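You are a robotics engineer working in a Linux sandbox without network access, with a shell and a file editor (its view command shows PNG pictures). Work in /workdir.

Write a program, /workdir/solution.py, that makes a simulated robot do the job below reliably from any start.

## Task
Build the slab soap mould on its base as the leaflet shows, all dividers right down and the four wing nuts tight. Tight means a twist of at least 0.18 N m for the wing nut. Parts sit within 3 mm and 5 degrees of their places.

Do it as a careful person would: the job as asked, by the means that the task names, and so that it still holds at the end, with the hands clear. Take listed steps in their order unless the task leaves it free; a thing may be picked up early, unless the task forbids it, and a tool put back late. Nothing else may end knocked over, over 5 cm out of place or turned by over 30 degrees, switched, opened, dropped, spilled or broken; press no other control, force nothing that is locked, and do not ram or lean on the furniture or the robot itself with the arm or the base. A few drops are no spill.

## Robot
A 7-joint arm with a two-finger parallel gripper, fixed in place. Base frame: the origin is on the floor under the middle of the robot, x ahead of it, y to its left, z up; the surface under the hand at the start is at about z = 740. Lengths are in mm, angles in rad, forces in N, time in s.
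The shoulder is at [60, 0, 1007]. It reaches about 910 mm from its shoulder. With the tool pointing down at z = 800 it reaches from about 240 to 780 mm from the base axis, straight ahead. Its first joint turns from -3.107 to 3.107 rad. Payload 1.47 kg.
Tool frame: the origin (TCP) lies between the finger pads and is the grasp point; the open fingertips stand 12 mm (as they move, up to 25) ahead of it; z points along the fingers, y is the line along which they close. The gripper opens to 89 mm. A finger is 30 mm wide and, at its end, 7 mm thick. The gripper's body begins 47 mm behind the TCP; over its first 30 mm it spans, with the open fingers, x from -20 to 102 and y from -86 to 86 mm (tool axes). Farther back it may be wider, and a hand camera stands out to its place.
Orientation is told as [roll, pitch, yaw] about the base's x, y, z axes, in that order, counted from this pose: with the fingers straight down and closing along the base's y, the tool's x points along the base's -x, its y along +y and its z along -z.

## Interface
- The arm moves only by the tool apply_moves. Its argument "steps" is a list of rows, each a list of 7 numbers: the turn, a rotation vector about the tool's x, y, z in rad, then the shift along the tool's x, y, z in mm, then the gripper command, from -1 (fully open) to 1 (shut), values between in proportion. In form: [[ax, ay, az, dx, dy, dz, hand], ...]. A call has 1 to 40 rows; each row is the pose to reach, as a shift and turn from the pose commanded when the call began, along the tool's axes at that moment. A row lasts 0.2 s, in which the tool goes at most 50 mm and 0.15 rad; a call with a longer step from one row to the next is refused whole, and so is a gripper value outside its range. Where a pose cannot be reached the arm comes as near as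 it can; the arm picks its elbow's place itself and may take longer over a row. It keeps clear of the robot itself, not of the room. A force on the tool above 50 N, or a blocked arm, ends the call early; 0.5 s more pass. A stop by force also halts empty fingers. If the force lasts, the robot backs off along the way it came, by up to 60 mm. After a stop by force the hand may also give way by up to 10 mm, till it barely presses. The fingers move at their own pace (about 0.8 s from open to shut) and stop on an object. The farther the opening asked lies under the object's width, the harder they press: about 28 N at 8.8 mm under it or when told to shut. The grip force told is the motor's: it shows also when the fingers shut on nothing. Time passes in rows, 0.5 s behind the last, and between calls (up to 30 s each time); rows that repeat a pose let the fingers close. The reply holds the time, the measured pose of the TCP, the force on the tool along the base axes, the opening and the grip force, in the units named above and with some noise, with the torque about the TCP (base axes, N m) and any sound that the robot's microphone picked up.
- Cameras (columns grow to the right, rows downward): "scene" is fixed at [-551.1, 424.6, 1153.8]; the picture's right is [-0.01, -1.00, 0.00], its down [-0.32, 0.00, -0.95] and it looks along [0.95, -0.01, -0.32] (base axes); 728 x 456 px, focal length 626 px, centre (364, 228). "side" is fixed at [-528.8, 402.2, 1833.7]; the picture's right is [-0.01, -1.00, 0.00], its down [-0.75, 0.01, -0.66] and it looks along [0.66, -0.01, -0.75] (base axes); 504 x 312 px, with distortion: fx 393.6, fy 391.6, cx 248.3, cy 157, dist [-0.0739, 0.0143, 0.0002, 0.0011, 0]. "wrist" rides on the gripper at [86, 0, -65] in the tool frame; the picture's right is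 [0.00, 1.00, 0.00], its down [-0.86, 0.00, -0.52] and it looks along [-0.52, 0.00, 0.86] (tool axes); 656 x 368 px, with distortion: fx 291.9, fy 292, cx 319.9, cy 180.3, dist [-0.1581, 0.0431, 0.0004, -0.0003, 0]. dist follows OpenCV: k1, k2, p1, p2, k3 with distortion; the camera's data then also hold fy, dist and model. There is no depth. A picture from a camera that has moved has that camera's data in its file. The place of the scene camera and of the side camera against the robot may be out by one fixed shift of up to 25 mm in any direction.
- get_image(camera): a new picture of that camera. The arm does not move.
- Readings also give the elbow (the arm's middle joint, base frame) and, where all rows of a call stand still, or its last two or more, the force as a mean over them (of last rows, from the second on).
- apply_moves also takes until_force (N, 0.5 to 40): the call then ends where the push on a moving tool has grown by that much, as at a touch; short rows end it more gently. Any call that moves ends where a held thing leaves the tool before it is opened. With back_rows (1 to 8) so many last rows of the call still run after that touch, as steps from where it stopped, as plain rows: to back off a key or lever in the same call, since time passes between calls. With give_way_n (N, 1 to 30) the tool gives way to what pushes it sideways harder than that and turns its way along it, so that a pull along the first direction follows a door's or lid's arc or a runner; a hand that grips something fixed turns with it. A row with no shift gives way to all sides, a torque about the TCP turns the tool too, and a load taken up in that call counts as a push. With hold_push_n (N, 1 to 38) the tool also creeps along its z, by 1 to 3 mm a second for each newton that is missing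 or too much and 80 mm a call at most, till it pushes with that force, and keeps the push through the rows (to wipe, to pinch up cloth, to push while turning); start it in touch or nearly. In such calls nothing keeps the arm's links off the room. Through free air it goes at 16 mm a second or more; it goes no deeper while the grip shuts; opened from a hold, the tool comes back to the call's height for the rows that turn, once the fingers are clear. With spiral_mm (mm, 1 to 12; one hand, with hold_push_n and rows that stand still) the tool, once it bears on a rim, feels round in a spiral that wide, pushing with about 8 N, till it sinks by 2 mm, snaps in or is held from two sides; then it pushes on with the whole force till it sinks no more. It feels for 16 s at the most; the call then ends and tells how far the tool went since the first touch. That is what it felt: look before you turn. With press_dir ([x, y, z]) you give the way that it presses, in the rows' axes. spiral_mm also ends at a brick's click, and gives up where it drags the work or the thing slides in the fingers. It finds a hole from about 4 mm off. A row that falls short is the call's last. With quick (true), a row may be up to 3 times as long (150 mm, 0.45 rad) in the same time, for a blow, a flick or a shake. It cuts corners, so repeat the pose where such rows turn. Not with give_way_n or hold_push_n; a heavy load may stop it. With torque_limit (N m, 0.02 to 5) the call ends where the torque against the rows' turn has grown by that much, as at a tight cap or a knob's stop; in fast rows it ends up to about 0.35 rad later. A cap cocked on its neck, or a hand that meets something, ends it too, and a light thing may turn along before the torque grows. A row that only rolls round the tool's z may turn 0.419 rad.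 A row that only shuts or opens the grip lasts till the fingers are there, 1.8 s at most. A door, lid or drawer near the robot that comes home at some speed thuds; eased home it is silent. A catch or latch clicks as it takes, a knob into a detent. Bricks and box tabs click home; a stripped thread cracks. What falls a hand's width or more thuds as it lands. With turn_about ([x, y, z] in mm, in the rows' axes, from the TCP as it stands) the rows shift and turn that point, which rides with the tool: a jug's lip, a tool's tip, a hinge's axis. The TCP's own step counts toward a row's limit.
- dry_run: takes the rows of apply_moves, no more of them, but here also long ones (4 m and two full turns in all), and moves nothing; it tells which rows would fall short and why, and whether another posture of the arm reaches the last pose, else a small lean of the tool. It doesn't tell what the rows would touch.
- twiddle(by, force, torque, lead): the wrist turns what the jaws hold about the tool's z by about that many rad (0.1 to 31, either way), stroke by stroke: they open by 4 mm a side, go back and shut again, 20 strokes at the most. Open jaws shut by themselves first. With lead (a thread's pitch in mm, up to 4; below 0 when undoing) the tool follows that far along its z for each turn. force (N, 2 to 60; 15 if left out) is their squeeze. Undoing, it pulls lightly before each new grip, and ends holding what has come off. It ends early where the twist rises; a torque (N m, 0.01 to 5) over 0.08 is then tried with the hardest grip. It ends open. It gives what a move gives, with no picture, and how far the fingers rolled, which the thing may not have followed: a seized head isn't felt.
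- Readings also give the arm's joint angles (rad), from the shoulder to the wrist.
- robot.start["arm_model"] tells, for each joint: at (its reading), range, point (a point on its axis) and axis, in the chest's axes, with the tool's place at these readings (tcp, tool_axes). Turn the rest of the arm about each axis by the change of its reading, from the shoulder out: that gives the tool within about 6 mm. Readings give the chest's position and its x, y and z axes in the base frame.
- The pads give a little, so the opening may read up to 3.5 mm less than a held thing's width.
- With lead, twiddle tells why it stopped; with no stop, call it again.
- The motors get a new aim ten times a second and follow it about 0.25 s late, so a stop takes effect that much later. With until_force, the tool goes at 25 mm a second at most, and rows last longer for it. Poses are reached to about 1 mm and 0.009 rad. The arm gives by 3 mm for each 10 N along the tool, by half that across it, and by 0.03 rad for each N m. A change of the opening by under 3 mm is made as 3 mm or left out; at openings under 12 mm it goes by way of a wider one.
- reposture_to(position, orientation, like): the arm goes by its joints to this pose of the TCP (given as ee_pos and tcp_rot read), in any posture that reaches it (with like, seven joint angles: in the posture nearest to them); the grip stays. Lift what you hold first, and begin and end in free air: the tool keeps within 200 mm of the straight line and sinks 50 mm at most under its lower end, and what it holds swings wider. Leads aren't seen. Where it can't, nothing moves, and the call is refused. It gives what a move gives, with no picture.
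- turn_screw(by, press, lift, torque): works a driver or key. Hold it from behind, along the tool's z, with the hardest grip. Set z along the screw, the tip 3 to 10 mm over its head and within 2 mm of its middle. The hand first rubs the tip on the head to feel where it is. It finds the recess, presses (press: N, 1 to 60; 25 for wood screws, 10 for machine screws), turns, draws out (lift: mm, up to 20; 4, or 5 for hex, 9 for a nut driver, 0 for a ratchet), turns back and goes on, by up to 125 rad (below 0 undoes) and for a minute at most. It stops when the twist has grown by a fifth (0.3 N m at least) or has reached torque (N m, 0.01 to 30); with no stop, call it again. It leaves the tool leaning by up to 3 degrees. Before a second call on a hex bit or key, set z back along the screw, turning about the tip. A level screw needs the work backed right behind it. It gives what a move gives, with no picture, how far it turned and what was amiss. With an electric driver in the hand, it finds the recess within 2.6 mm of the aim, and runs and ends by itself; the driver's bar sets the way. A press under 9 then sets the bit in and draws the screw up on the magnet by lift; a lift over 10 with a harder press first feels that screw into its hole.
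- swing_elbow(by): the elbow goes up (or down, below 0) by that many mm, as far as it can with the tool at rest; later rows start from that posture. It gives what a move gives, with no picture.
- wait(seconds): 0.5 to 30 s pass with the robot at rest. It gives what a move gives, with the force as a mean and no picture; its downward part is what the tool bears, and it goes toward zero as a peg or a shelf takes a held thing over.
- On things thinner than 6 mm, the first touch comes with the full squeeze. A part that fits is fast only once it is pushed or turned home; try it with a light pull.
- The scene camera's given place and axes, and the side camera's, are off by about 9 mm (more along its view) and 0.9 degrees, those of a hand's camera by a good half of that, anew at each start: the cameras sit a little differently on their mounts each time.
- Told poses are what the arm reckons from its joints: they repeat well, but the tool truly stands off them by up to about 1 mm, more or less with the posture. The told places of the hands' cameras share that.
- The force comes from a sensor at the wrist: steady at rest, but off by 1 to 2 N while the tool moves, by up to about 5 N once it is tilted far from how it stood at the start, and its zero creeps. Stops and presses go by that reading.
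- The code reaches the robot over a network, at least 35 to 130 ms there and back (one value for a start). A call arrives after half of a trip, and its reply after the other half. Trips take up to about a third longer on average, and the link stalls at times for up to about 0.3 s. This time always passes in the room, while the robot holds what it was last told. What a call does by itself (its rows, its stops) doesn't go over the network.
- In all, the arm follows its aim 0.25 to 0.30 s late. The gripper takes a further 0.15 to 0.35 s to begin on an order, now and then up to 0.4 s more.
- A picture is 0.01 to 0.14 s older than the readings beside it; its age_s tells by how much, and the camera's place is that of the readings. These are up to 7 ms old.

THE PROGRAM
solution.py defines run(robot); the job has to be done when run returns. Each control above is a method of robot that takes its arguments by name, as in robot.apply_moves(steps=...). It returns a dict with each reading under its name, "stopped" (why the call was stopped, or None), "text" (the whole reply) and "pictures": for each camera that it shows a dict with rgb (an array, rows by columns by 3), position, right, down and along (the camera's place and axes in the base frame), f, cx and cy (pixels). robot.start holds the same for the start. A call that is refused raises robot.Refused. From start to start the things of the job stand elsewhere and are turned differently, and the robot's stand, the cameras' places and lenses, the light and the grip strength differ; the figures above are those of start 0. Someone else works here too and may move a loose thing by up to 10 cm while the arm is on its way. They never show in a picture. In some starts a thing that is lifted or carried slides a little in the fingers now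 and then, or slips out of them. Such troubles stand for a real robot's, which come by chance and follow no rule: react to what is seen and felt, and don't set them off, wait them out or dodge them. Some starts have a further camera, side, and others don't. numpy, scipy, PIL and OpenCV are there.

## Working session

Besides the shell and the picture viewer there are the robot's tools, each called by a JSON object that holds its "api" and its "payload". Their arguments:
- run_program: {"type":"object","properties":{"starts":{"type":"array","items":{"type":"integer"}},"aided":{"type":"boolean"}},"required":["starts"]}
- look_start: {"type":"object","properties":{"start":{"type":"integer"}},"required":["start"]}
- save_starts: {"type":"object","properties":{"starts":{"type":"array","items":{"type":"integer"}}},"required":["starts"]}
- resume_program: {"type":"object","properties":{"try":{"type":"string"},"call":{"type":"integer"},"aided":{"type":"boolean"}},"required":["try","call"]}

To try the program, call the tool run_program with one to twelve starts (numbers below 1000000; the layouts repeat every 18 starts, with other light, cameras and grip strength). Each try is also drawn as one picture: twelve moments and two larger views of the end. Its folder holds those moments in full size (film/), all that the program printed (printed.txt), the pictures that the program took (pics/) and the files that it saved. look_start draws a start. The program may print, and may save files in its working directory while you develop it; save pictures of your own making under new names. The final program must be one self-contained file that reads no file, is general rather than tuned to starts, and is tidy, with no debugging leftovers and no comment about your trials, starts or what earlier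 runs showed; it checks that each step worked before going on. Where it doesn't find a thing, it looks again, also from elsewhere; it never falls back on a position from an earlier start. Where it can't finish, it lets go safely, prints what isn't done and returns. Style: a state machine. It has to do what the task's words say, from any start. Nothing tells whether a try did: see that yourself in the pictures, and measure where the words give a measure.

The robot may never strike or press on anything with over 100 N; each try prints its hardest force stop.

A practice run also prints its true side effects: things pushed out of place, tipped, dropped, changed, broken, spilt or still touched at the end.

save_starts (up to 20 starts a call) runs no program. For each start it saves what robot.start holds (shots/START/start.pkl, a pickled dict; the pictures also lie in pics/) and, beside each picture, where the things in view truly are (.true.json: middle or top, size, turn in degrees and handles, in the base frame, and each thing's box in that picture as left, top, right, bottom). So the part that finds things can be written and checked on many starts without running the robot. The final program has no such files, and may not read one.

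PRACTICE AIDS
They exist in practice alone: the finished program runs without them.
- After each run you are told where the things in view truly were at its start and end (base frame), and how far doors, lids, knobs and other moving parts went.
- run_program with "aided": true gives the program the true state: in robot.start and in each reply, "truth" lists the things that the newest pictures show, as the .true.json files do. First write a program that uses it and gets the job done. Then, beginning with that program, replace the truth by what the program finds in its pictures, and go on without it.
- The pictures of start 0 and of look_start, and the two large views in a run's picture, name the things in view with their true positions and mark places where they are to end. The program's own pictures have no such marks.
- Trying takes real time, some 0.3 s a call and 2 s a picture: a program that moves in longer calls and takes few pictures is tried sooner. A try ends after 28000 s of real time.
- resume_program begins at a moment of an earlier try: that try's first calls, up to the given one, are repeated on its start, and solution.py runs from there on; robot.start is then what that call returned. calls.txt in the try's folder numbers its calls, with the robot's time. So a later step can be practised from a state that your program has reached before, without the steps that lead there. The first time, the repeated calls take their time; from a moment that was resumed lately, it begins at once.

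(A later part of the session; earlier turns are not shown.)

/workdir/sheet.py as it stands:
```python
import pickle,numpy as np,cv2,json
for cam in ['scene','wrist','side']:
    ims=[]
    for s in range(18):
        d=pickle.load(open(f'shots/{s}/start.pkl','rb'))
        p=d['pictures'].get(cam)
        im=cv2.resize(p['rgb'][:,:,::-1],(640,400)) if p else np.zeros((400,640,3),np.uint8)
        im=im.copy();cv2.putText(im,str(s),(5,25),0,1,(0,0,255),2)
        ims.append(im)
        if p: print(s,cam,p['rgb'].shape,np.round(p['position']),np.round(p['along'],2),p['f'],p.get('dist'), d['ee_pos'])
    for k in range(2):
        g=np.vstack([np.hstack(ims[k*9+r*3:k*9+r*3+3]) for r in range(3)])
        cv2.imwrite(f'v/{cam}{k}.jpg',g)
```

View /workdir/v/scene0.jpg

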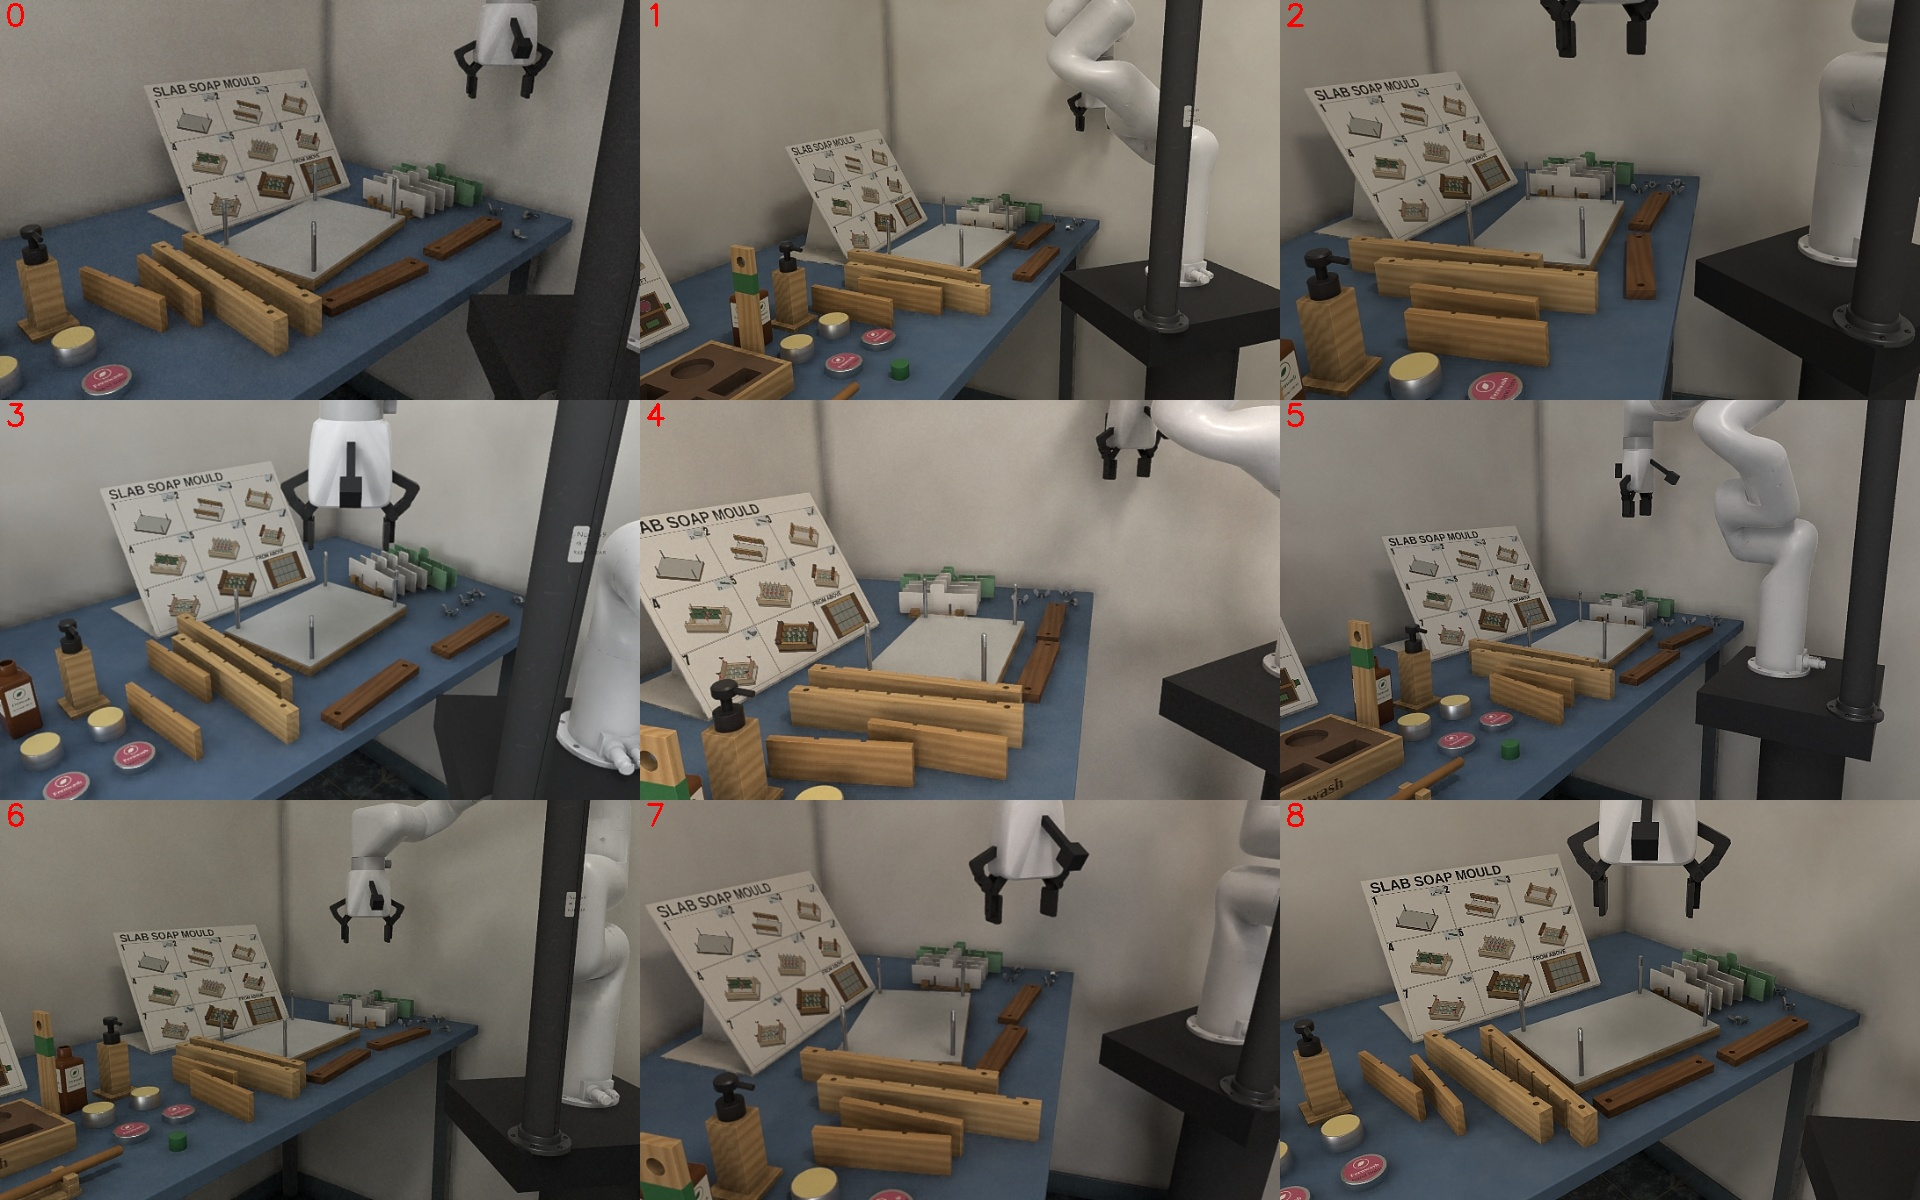

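View /workdir/v/scene1.jpg

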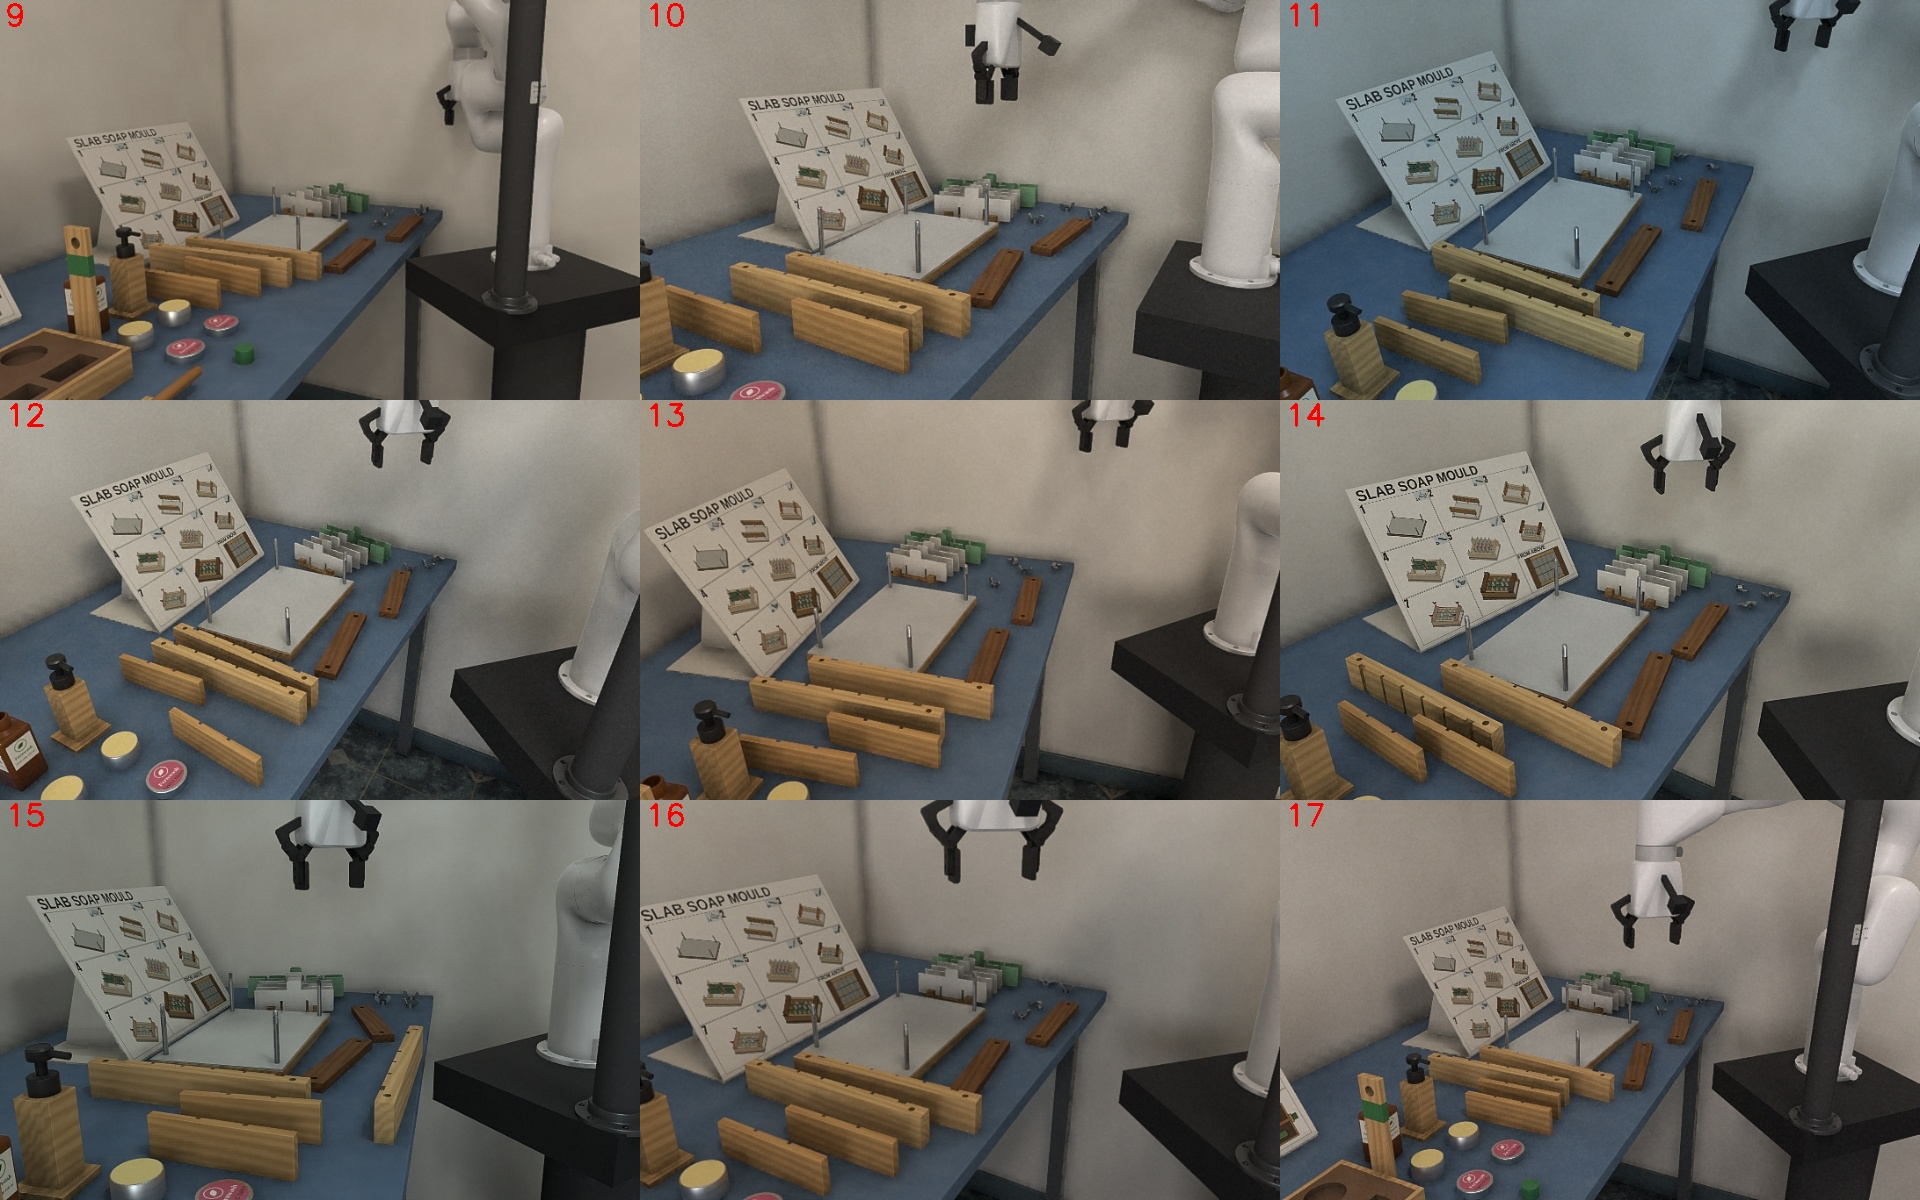

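```bash
cd /workdir; python3 - <<'E'
import pickle,cv2
d=pickle.load(open('shots/4/start.pkl','rb'))
im=d['pictures']['scene']['rgb'][:,:,::-1]
cv2.imwrite('v/a.png',cv2.resize(im[90:380,0:300],None,fx=4,fy=4,interpolation=cv2.INTER_CUBIC))
E
```

```text
(no output)
```

View /workdir/v/a.png

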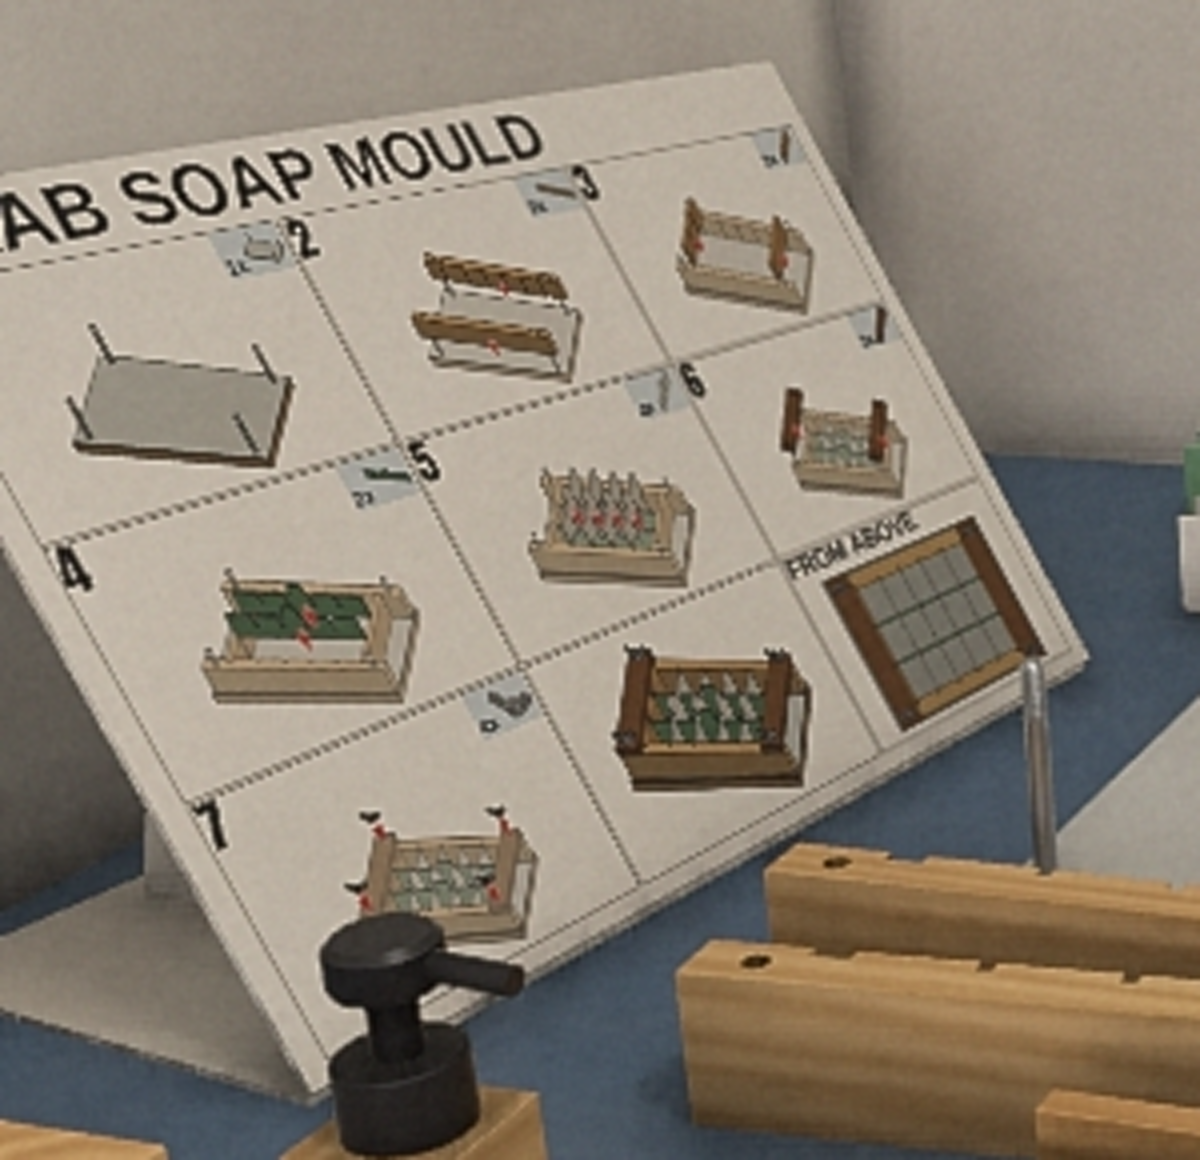

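```bash
cd /workdir; cat > solution.py <<'E'
import numpy as np, pickle, os, sys, time
from scipy.spatial.transform import Rotation as Rot
R0=np.diag([-1.,1,-1])
def rot(rpy): return Rot.from_euler('xyz',rpy).as_matrix()@R0
class A:
    def __init__(s,robot):
        s.r=robot; s.last=robot.start; s.p=np.array(s.last['ee_pos']); s.R=rot(s.last['tcp_rot']); s.g=-1; s.shots=[]
    def go(s,p,R,g=None,**k):
        if g is not None: s.g=g
        d=s.R.T@(np.array(p)-s.p); rv=Rot.from_matrix(s.R.T@R).as_rotvec()
        n=int(max(np.linalg.norm(d)/40,np.linalg.norm(rv)/.13))+1
        rows=[[*(rv*i/n),*(d*i/n),s.g] for i in range(1,n+1)]
        t=time.time()
        s.last=s.r.apply_moves(steps=[[float(x) for x in r] for r in rows],**k)
        s.p=np.array(p,float); s.R=R
        print('go',np.round(p),n,s.last['stopped'],np.round(np.array(s.last['ee_pos'])-p,1),np.round(Rot.from_matrix(rot(s.last['tcp_rot'])@R.T).as_rotvec(),3),s.last['time_s'],round(time.time()-t,1),list(s.last.get('pictures',{})),s.last['joint angles'])
    def shot(s):
        t=time.time()
        r=s.r.get_image(camera='wrist'); s.shots.append(r)
        print('shot',len(s.shots)-1,r.get('ee_pos'),r.get('time_s'),round(time.time()-t,1))
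        return r
def run(robot):
    print(os.getcwd(),os.listdir('.'),os.path.exists('/workdir/sheet.py'),os.cpu_count())
    print(robot.start['truth'])
    print([x for x in dir(robot) if x[0]!='_'])
    a=A(robot)
    def look(target,dist,yaw,pitch=0):
        R=Rot.from_euler('z',yaw,degrees=True).as_matrix()@Rot.from_euler('y',pitch,degrees=True).as_matrix()@R0
        cam=np.array(target)-dist*R@np.array([-.5166,0,.8562])
        p=cam-R@np.array([86,0,-65.])
        a.go(p,R); return a.shot()
    r=look([480,80,740],300,0,0)
    print(r['text']); print(a.last['text']); print(r.keys())
    look([480,60,740],200,0,0)
    look([570,230,780],260,42,0)
    look([570,230,780],200,42,0)
    look([570,230,780],260,-48,0)
    look([361,449,760],400,45,0)
    look([361,449,760],300,45,15)
    look([150,570,780],300,45,0)
    look([150,570,780],220,135,0)
    look([150,570,780],300,90,0)
    pickle.dump(a.shots,open('shots.pkl','wb'))
E
```

```text
(no output)
```

{"api": "run_program", "payload": {"starts": [0], "aided": true}}

```text
start 0: the program ran to its end; ended at 23 s after 20 calls; force stops 0; side effects: none; picture: runs/003_start0/film.png
truly, at the start (base frame, mm): mould base middle [361.0, 449.0, 791.0], turned -33.0 degrees; side board middle [170.0, 551.0, 765.0], turned -136.0 degrees; end board middle [138.0, 655.0, 765.0], turned -137.0 degrees; clamp bar middle [183.0, 356.0, 747.0], turned -139.0 degrees; side board middle [129.0, 591.0, 765.0], turned -137.0 degrees; end board middle [110.0, 711.0, 765.0], turned -123.0 degrees; clamp bar middle [366.0, 175.0, 747.0], turned 46.0 degrees; long divider middle [609.0, 194.0, 779.0], turned 42.0 degrees; long divider middle [631.0, 170.0, 779.0], turned 42.0 degrees; cross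 divider middle [523.0, 289.0, 779.0], turned 42.0 degrees; cross divider middle [545.0, 265.0, 779.0], turned 42.0 degrees; cross divider middle [566.0, 241.0, 779.0], turned 42.0 degrees; cross divider middle [588.0, 217.0, 779.0], turned 42.0 degrees; wing nut middle [378.0, 73.0, 748.0], turned 5.0 degrees; wing nut middle [472.0, 20.0, 748.0], turned -73.0 degrees; wing nut middle [500.0, 82.0, 750.0], turned 37.0 degrees
truly, at the end (base frame, mm): mould base middle [361.0, 449.0, 791.0], turned -33.0 degrees; side board middle [170.0, 551.0, 765.0], turned -136.0 degrees; end board middle [138.0, 655.0, 765.0], turned -137.0 degrees; clamp bar middle [183.0, 356.0, 747.0], turned -139.0 degrees; side board middle [129.0, 591.0, 765.0], turned -137.0 degrees; end board middle [110.0, 711.0, 765.0], turned -123.0 degrees; clamp bar middle [366.0, 175.0, 747.0], turned 46.0 degrees; long divider middle [609.0, 194.0, 779.0], turned 42.0 degrees; long divider middle [631.0, 170.0, 779.0], turned 42.0 degrees; cross divider middle [523.0, 289.0, 779.0], turned 42.0 degrees; cross divider middle [545.0, 265.0, 779.0], turned 42.0 degrees; cross divider middle [566.0, 241.0, 779.0], turned 42.0 degrees; cross divider middle [588.0, 217.0, 779.0], turned 42.0 degrees; wing nut middle [378.0, 73.0, 748.0], turned 5.0 degrees; wing nut middle [472.0, 20.0, 748.0], turned -73.0 degrees; wing nut middle [500.0, 82.0, 750.0], turned 37.0 degrees
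: [166.0, 4.0, 66.0], 'yaw': 42.0, 'tilt': 0, 'foot_top_z': [746.0, 812.0]}, {'name': 'wing nut', 'centre': [378.0, 73.0, 748.0], 'size': [39.0, 16.0, 20.0], 'yaw': 5.0, 'tilt': 90, 'foot_top_z': [740.0, 756.0]}, {'name': 'wing nut', 'centre': [472.0, 20.0, 748.0], 'size': [39.0, 16.0, 20.0], 'yaw': -73.0, 'tilt': 90, 'foot_top_z': [740.0, 756.0]}, {'name': 'wing nut', 'centre': [500.0, 82.0, 750.0], 'size': [39.0, 16.0, 20.0], 'yaw': 37.0, 'tilt': 0, 'foot_top_z': [740.0, 760.0]}]
['Refused', 'start']
go [411.  80. 932.] 3 None [-0.1  0.4  0.4] [0. 0. 0.] 1.2 0.4 [] [1.492, -0.801, -1.086, 2.424, -0.731, 1.26, -2.306]
shot 0 None None 0.5
taken
time_s: 1.2
ee_pos: [410.9, 80.4, 932.3]
tcp_rot: [0.0, 0.0, 0.0]
ft_force: [0.0, 0.0, 0.2]
torque: [0.0, 0.01, -0.01]
grip_width: 88.8
grip_force: 0.1
joint angles: [1.492, -0.801, -1.086, 2.424, -0.731, 1.26, -2.306]
elbow: [91.0, -197.2, 1228.2]
joints allow a turn about the tool's z of: [5.934, -1.047]
chest position: [0.2, 0.1, 1006.9]
chest axes: [[1.0, 0.0, 0.0], [0.0, 1.0, 0.0], [0.0, 0.0, 1.0]]
dict_keys(['stopped', 'text', 'taken', 'truth', 'pictures'])
go [463.  60. 846.] 3 None [ 0.1 -0.6  0.1] [-0.002  0.003 -0.002] 2.5 0.3 [] [1.744, -0.716, -1.525, 2.372, -0.874, 1.026, -2.349]
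shot 1 None None 0.4
go [534. 198. 938.] 6 None [ 0.2 -1.2 -0. ] [ 0.002  0.005 -0.007] 4.4 0.6 [] [2.342, -0.798, -1.611, 1.857, -0.819, 1.344, -2.916]
shot 2 None None 0.4
go [557. 218. 886.] 2 None [ 0.9 -0.1 -0.3] [0.001 0.003 0.002] 5.5 0.4 [] [2.503, -0.88, -1.766, 1.796, -0.906, 1.278, -2.89]
shot 3 None None 0.5
go [538. 266. 938.] 13 None [ 0.  -0.   0.2] [-0.004 -0.001 -0.   ] 9.1 0.9 [] [2.683, -0.593, -1.936, 1.74, -0.592, 1.23, -1.401]
shot 4 None None 0.5
go [ 276.  364. 1037.] 13 None [ 0.3 -0.5 -0.3] [ 0.002 -0.002 -0.001] 12.3 1.0 [] [2.498, -0.656, -1.126, 2.007, -0.588, 1.471, -2.391]
shot 5 None None 0.6
go [349. 437. 963.] 4 None [-0.2  0.2 -0.8] [-0.003  0.    -0.003] 16.0 1.1 [] [0.508, 0.469, 0.595, 1.482, -0.182, 1.522, -2.808]
shot 6 None None 0.5
go [101. 521. 972.] 7 None [ 0.8  0.2 -0.4] [-0.001  0.001 -0.007] 18.1 0.6 [] [0.773, 0.241, 0.791, 1.81, -0.185, 1.169, -2.299]
shot 7 None None 0.6
go [170. 550. 903.] 13 None [-11.7  -5.1  12.2] [-0.001  0.004 -0.303] 21.0 1.0 [] [0.443, 1.531, 1.932, 1.665, -1.489, 1.923, -3.063]
shot 8 None None 0.6
go [150. 501. 972.] 7 None [-26.8   2.4  13.6] [ 0.002  0.003 -0.306] 23.2 0.6 [] [0.408, 1.407, 2.025, 1.742, -1.312, 1.976, -2.164]
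shot 9 None None 0.7
```

```bash
cd /workdir; ls -R runs/003_start0; head -c 600 runs/003_start0/printed.txt; cat runs/003_start0/calls.txt | head; cat runs/003_start0/pics/*_wrist.json | head -c 1500
```

```text
runs/003_start0:
calls.txt
film
film.png
pics
printed.txt
shots.pkl
solution.py

runs/003_start0/film:
00_0s.png
01_0s.png
02_6s.png
03_6s.png
04_12s.png
05_12s.png
06_18s.png
07_18s.png
08_23s.png
09_23s.png
10_23s.png
11_23s.png

runs/003_start0/pics:
000_scene.json
000_scene.png
000_side.json
000_side.png
000_wrist.json
000_wrist.png
002_wrist.json
002_wrist.png
004_wrist.json
004_wrist.png
006_wrist.json
006_wrist.png
009_wrist.json
009_wrist.png
011_wrist.json
011_wrist.png
014_wrist.json
014_wrist.png
016_wrist.json
016_wrist.png
019_wrist.json
019_wrist.png
021_wrist.json
021_wrist.png
024_wrist.json
024_wrist.png
/workdir/runs/003_start0 ['.link', 'solution.py', 'printed.txt', 'pics'] True 2
[{'name': 'mould base', 'centre': [361.0, 449.0, 791.0], 'size': [316.0, 212.0, 103.0], 'yaw': -33.0, 'tilt': 0, 'foot_top_z': [740.0, 843.0]}, {'name': 'side board', 'centre': [170.0, 551.0, 765.0], 'size': [308.0, 22.0, 50.0], 'yaw': -136.0, 'tilt': 0, 'foot_top_z': [740.0, 790.0]}, {'name': 'end board', 'centre': [138.0, 655.0, 765.0], 'size': [166.0, 12.0, 50.0], 'yaw': -137.0, 'tilt': 0, 'foot_top_z': [740.0, 790.0]}, {'name': 'clamp bar', 'centre': [183.0, 356.0, 747.0], 'size': [40.0, 210.0, 15.0], 'yaw': -11 1.2 s apply_moves
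2 1.3 s get_image
3 2.5 s apply_moves
4 2.6 s get_image
5 4.4 s apply_moves
6 4.5 s get_image
7 5.5 s apply_moves
8 5.6 s get_image
9 9.1 s apply_moves
10 9.1 s get_image
{"position": [362.2, 114.2, 1065.0], "right": [0.0018, 1.0, -0.0008], "down": [0.8562, -0.0011, 0.5166], "along": [0.5166, -0.0016, -0.8562], "f": 291.9, "cx": 319.9, "cy": 180.3, "fy": 292.0, "dist": [-0.1581, 0.0431, 0.0004, -0.0003, 0], "model": "radial", "age_s": 0.04}{"position": [324.7, 80.1, 997.7], "right": [0.0014, 1.0, 0.0003], "down": [0.856, -0.0014, 0.517], "along": [0.517, -0.0005, -0.856], "f": 291.9, "cx": 319.9, "cy": 180.3, "fy": 292.0, "dist": [-0.1581, 0.0431, 0.0004, -0.0003, 0], "model": "radial", "age_s": 0.048}{"position": [376.9, 59.6, 911.6], "right": [0.0013, 1.0, -0.0016], "down": [0.8576, -0.0003, 0.5144], "along": [0.5144, -0.002, -0.8576], "f": 291.9, "cx": 319.9, "cy": 180.3, "fy": 292.0, "dist": [-0.1581, 0.0431, 0.0004, -0.0003, 0], "model": "radial", "age_s": 0.046}{"position": [469.5, 139.5, 1003.3], "right": [-0.6644, 0.7473, 0.005], "down": [0.6419, 0.5673, 0.5159], "along": [0.3827, 0.346, -0.8567], "f": 291.9, "cx": 319.9, "cy": 180.3, "fy": 292.0, "dist": [-0.1581, 0.0431, 0.0004, -0.0003, 0], "model": "radial", "age_s": 0.043}{"position": [493.2, 160.2, 950.8], "right": [-0.6699, 0.7425, 0.0032], "down": [0.637, 0.5725, 0.5163], "along": [0.3815, 0.3479, -0.8564], "f": 291.9, "cx": 319.9, "cy": 180.3, "fy": 292.0, "dist": [-0.1581, 0.0431, 0.0004, -0.0003, 0], "model": "radial", "age_s": 0.028}{"position": [479.9, 330.4, 1002.8], "right": [0.7444, 0.6678, -0.0021], "down": [0.5709, -0.6348, 0.5207], "along": [0.3464, -0.3888, -0.8537]
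```

```bash
cd /workdir; cat > mont.py <<'E'
import sys,cv2,numpy as np
def mont(ims,cols,out,scale=1):
    ims=[cv2.resize(i,None,fx=scale,fy=scale,interpolation=cv2.INTER_CUBIC) if scale!=1 else i for i in ims]
    h=max(i.shape[0] for i in ims);w=max(i.shape[1] for i in ims)
    ims=[cv2.copyMakeBorder(i,0,h-i.shape[0],0,w-i.shape[1],0) for i in ims]
    while len(ims)%cols: ims.append(np.zeros_like(ims[0]))
    cv2.imwrite(out,np.vstack([np.hstack(ims[i:i+cols]) for i in range(0,len(ims),cols)]))
if __name__=='__main__':
    cols=int(sys.argv[1]);sc=float(sys.argv[2]);ims=[]
    for f in sys.argv[3:]:
        im=cv2.imread(f); cv2.putText(im,f.split('/')[-1][:-4],(3,14),0,.45,(0,0,255),1); ims.append(im)
    mont(ims,cols,'/workdir/v/m.jpg',sc)
E
python3 mont.py 2 1.5 runs/003_start0/pics/00[2469]_wrist.png runs/003_start0/pics/01[14]_wrist.png; cp v/m.jpg v/m1.jpg;  python3 mont.py 2 1.5 runs/003_start0/pics/01[69]_wrist.png runs/003_start0/pics/02?_wrist.png
```

```text
(no output)
```

View /workdir/v/m1.jpg

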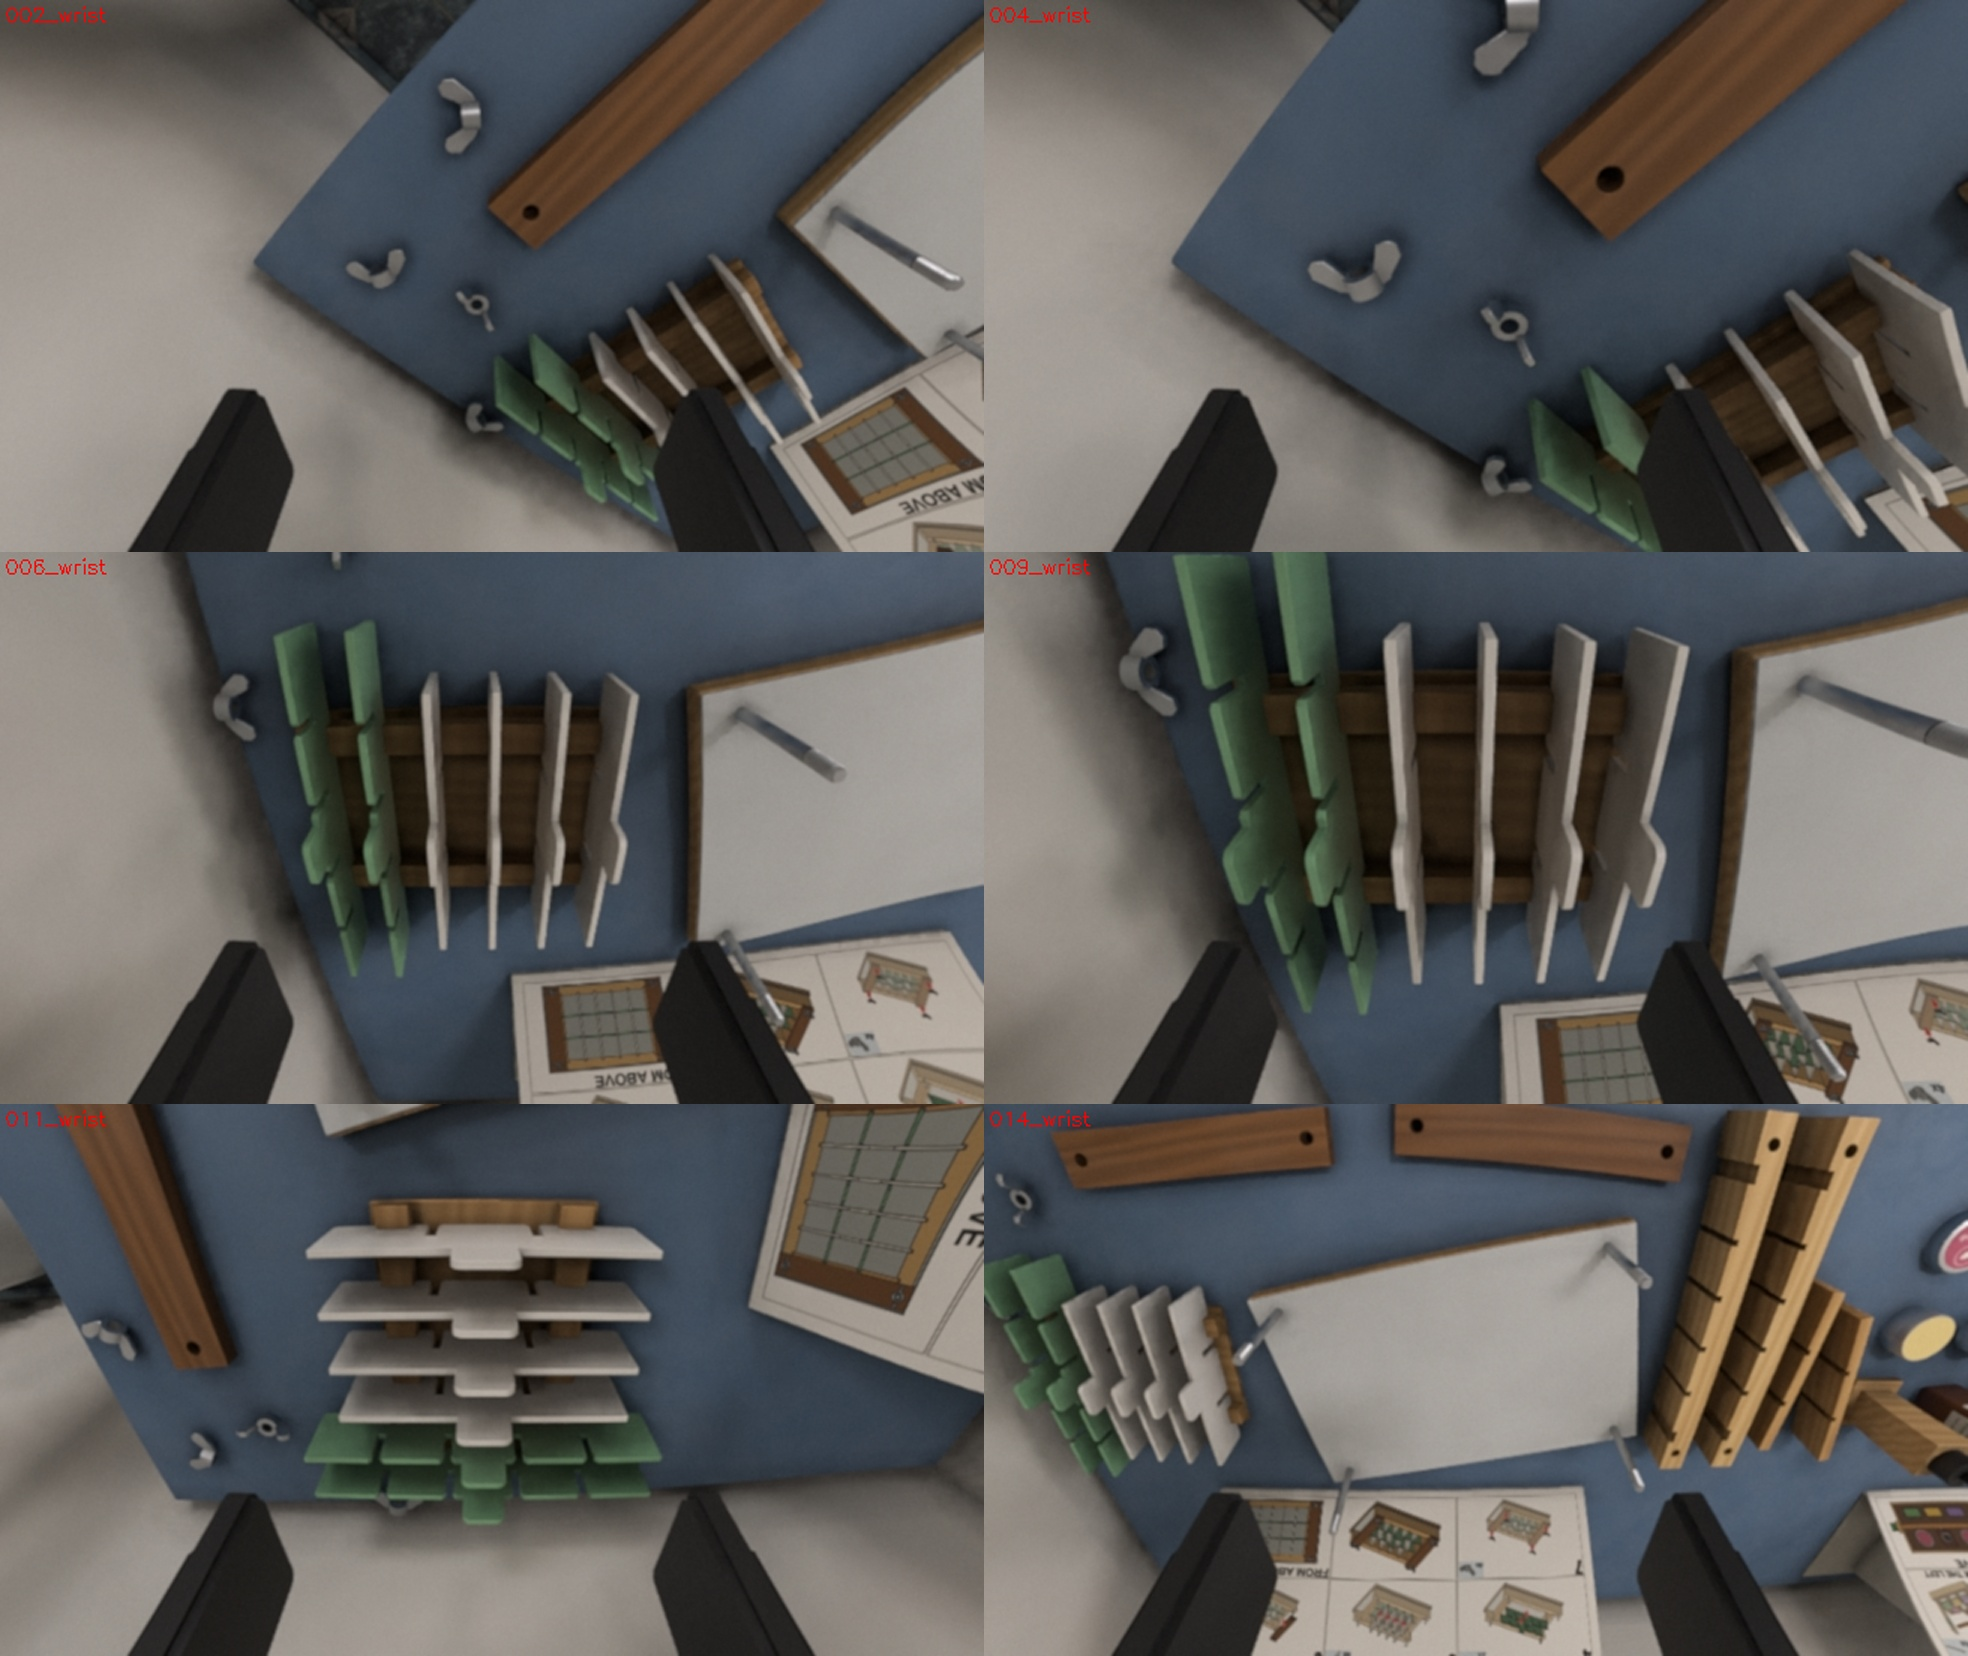

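View /workdir/v/m.jpg

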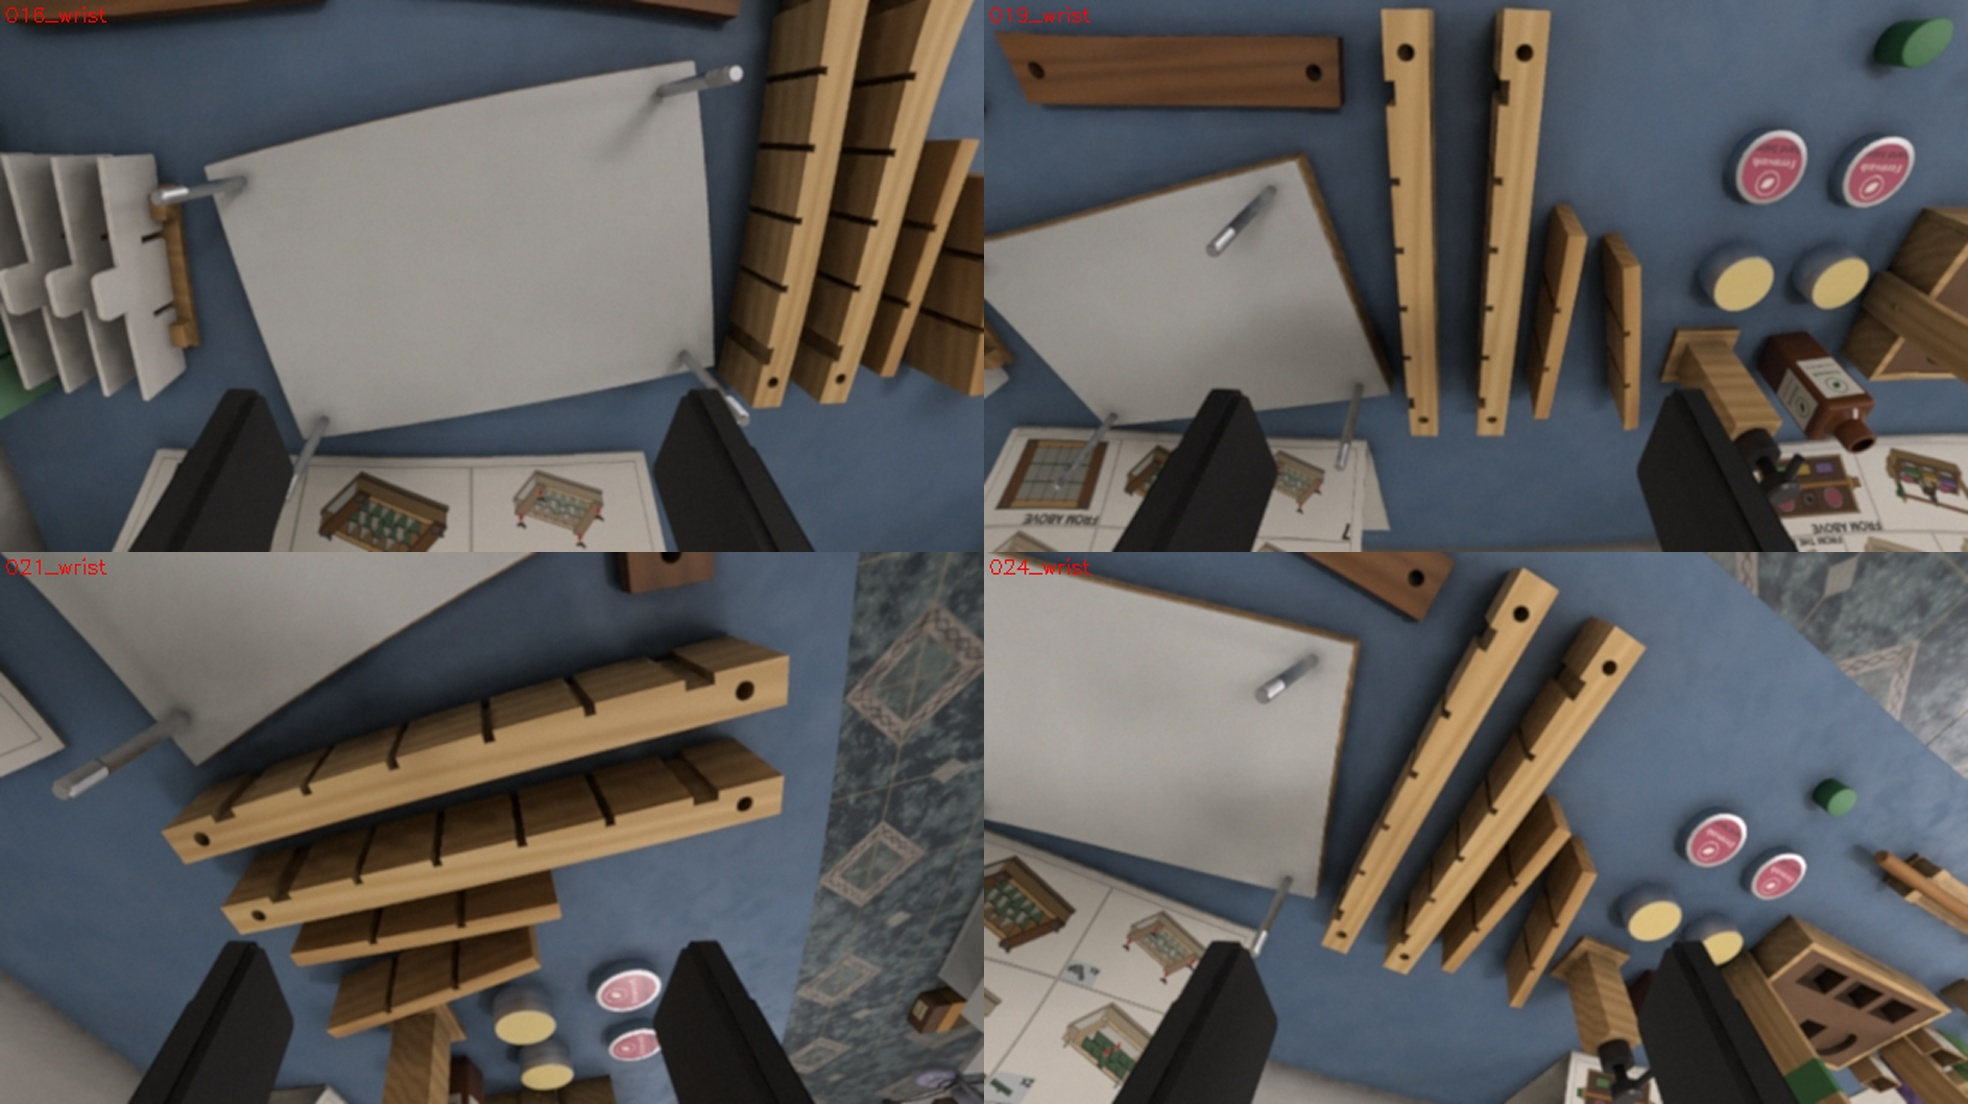

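```bash
cd /workdir
python3 - <<'E'
import pickle,numpy as np
from scipy.spatial.transform import Rotation as Rot
np.set_printoptions(precision=3,suppress=True,linewidth=160)
def fk(m,q):
    R=np.eye(3);t=np.zeros(3);P=[];A=[]
    for p,a,q0,qi in zip(m['point'],m['axis'],m['at'],q):
        p=np.array(p);a=np.array(a)/np.linalg.norm(a)
        P.append(R@p+t);A.append(R@a)
        Ri=Rot.from_rotvec(a*(qi-q0)).as_matrix()
        t=R@(p-Ri@p)+t;R=R@Ri
    return np.array(P),np.array(A),R@m['tcp']+t,R@np.array(m['tool_axes']).T
for s in [0,1,5,8]:
    d=pickle.load(open(f'shots/{s}/start.pkl','rb'));m=d['arm_model']
    P,A,t,R=fk(m,np.zeros(7));print(s,P,A,t,R,sep='\n')
m=pickle.load(open(f'shots/0/start.pkl','rb'))['arm_model']
for q,p in [([0.508, 0.469, 0.595, 1.482, -0.182, 1.522, -2.808],[349,437,963]),([2.683, -0.593, -1.936, 1.74, -0.592, 1.23, -1.401],[538,266,938])]:
    print(fk(m,q)[2]+[0,0,1007]-p)
E
```

```text
0
[[ 60.      0.      0.   ]
 [ 60.      0.      0.   ]
 [ 59.983   0.008 293.039]
 [112.485   0.035 293.06 ]
 [ 35.007  -0.011 635.579]
 [ 35.007  -0.011 635.579]
 [-41.022   0.084 732.531]]
[[ 0.  0.  1.]
 [-0.  1.  0.]
 [-0. -0.  1.]
 [-0.  1. -0.]
 [ 0.  0.  1.]
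 [ 0.  1. -0.]
 [ 0.  0.  1.]]
[-40.964   0.081 882.331]
[[-1.  0.  0.]
 [-0. -1.  0.]
 [ 0.  0.  1.]]
1
[[ 60.      0.      0.   ]
 [ 60.      0.      0.   ]
 [ 59.955  -0.008 292.987]
 [112.49   -0.069 293.007]
 [ 34.99    0.01  635.531]
 [ 34.99    0.01  635.531]
 [-40.965   0.031 732.458]]
[[ 0.  0.  1.]
 [-0.  1.  0.]
 [-0. -0.  1.]
 [-0.  1.  0.]
 [-0. -0.  1.]
 [-0.  1. -0.]
 [-0.  0.  1.]]
[-41.01    0.034 882.259]
[[-1.  0. -0.]
 [-0. -1.  0.]
 [-0.  0.  1.]]
5
[[ 60.      0.      0.   ]
 [ 60.      0.      0.   ]
 [ 60.009   0.003 293.049]
 [112.515  -0.01  292.999]
 [ 35.043   0.001 635.553]
 [ 35.043   0.001 635.553]
 [-40.903   0.016 732.507]]
[[ 0.  0.  1.]
 [ 0.  1.  0.]
 [ 0. -0.  1.]
 [ 0.  1.  0.]
 [ 0. -0.  1.]
 [ 0.  1.  0.]
 [ 0. -0.  1.]]
[-40.918   0.07  882.307]
[[-1. -0.  0.]
 [ 0. -1. -0.]
 [ 0. -0.  1.]]
8
[[ 60.      0.      0.   ]
 [ 60.      0.      0.   ]
 [ 60.001   0.033 293.029]
 [112.498   0.046 292.951]
 [ 34.967  -0.022 635.389]
 [ 34.967  -0.022 635.389]
 [-41.04   -0.029 732.361]]
[[ 0.  0.  1.]
 [-0.  1.  0.]
 [-0.  0.  1.]
 [ 0.  1.  0.]
 [-0. -0.  1.]
 [ 0.  1.  0.]
 [-0. -0.  1.]]
[-41.066  -0.088 882.161]
[[-1. -0. -0.]
 [ 0. -1. -0.]
 [-0. -0.  1.]]
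[-0.023  0.259 -0.449]
[-0.437  0.254  0.091]
```

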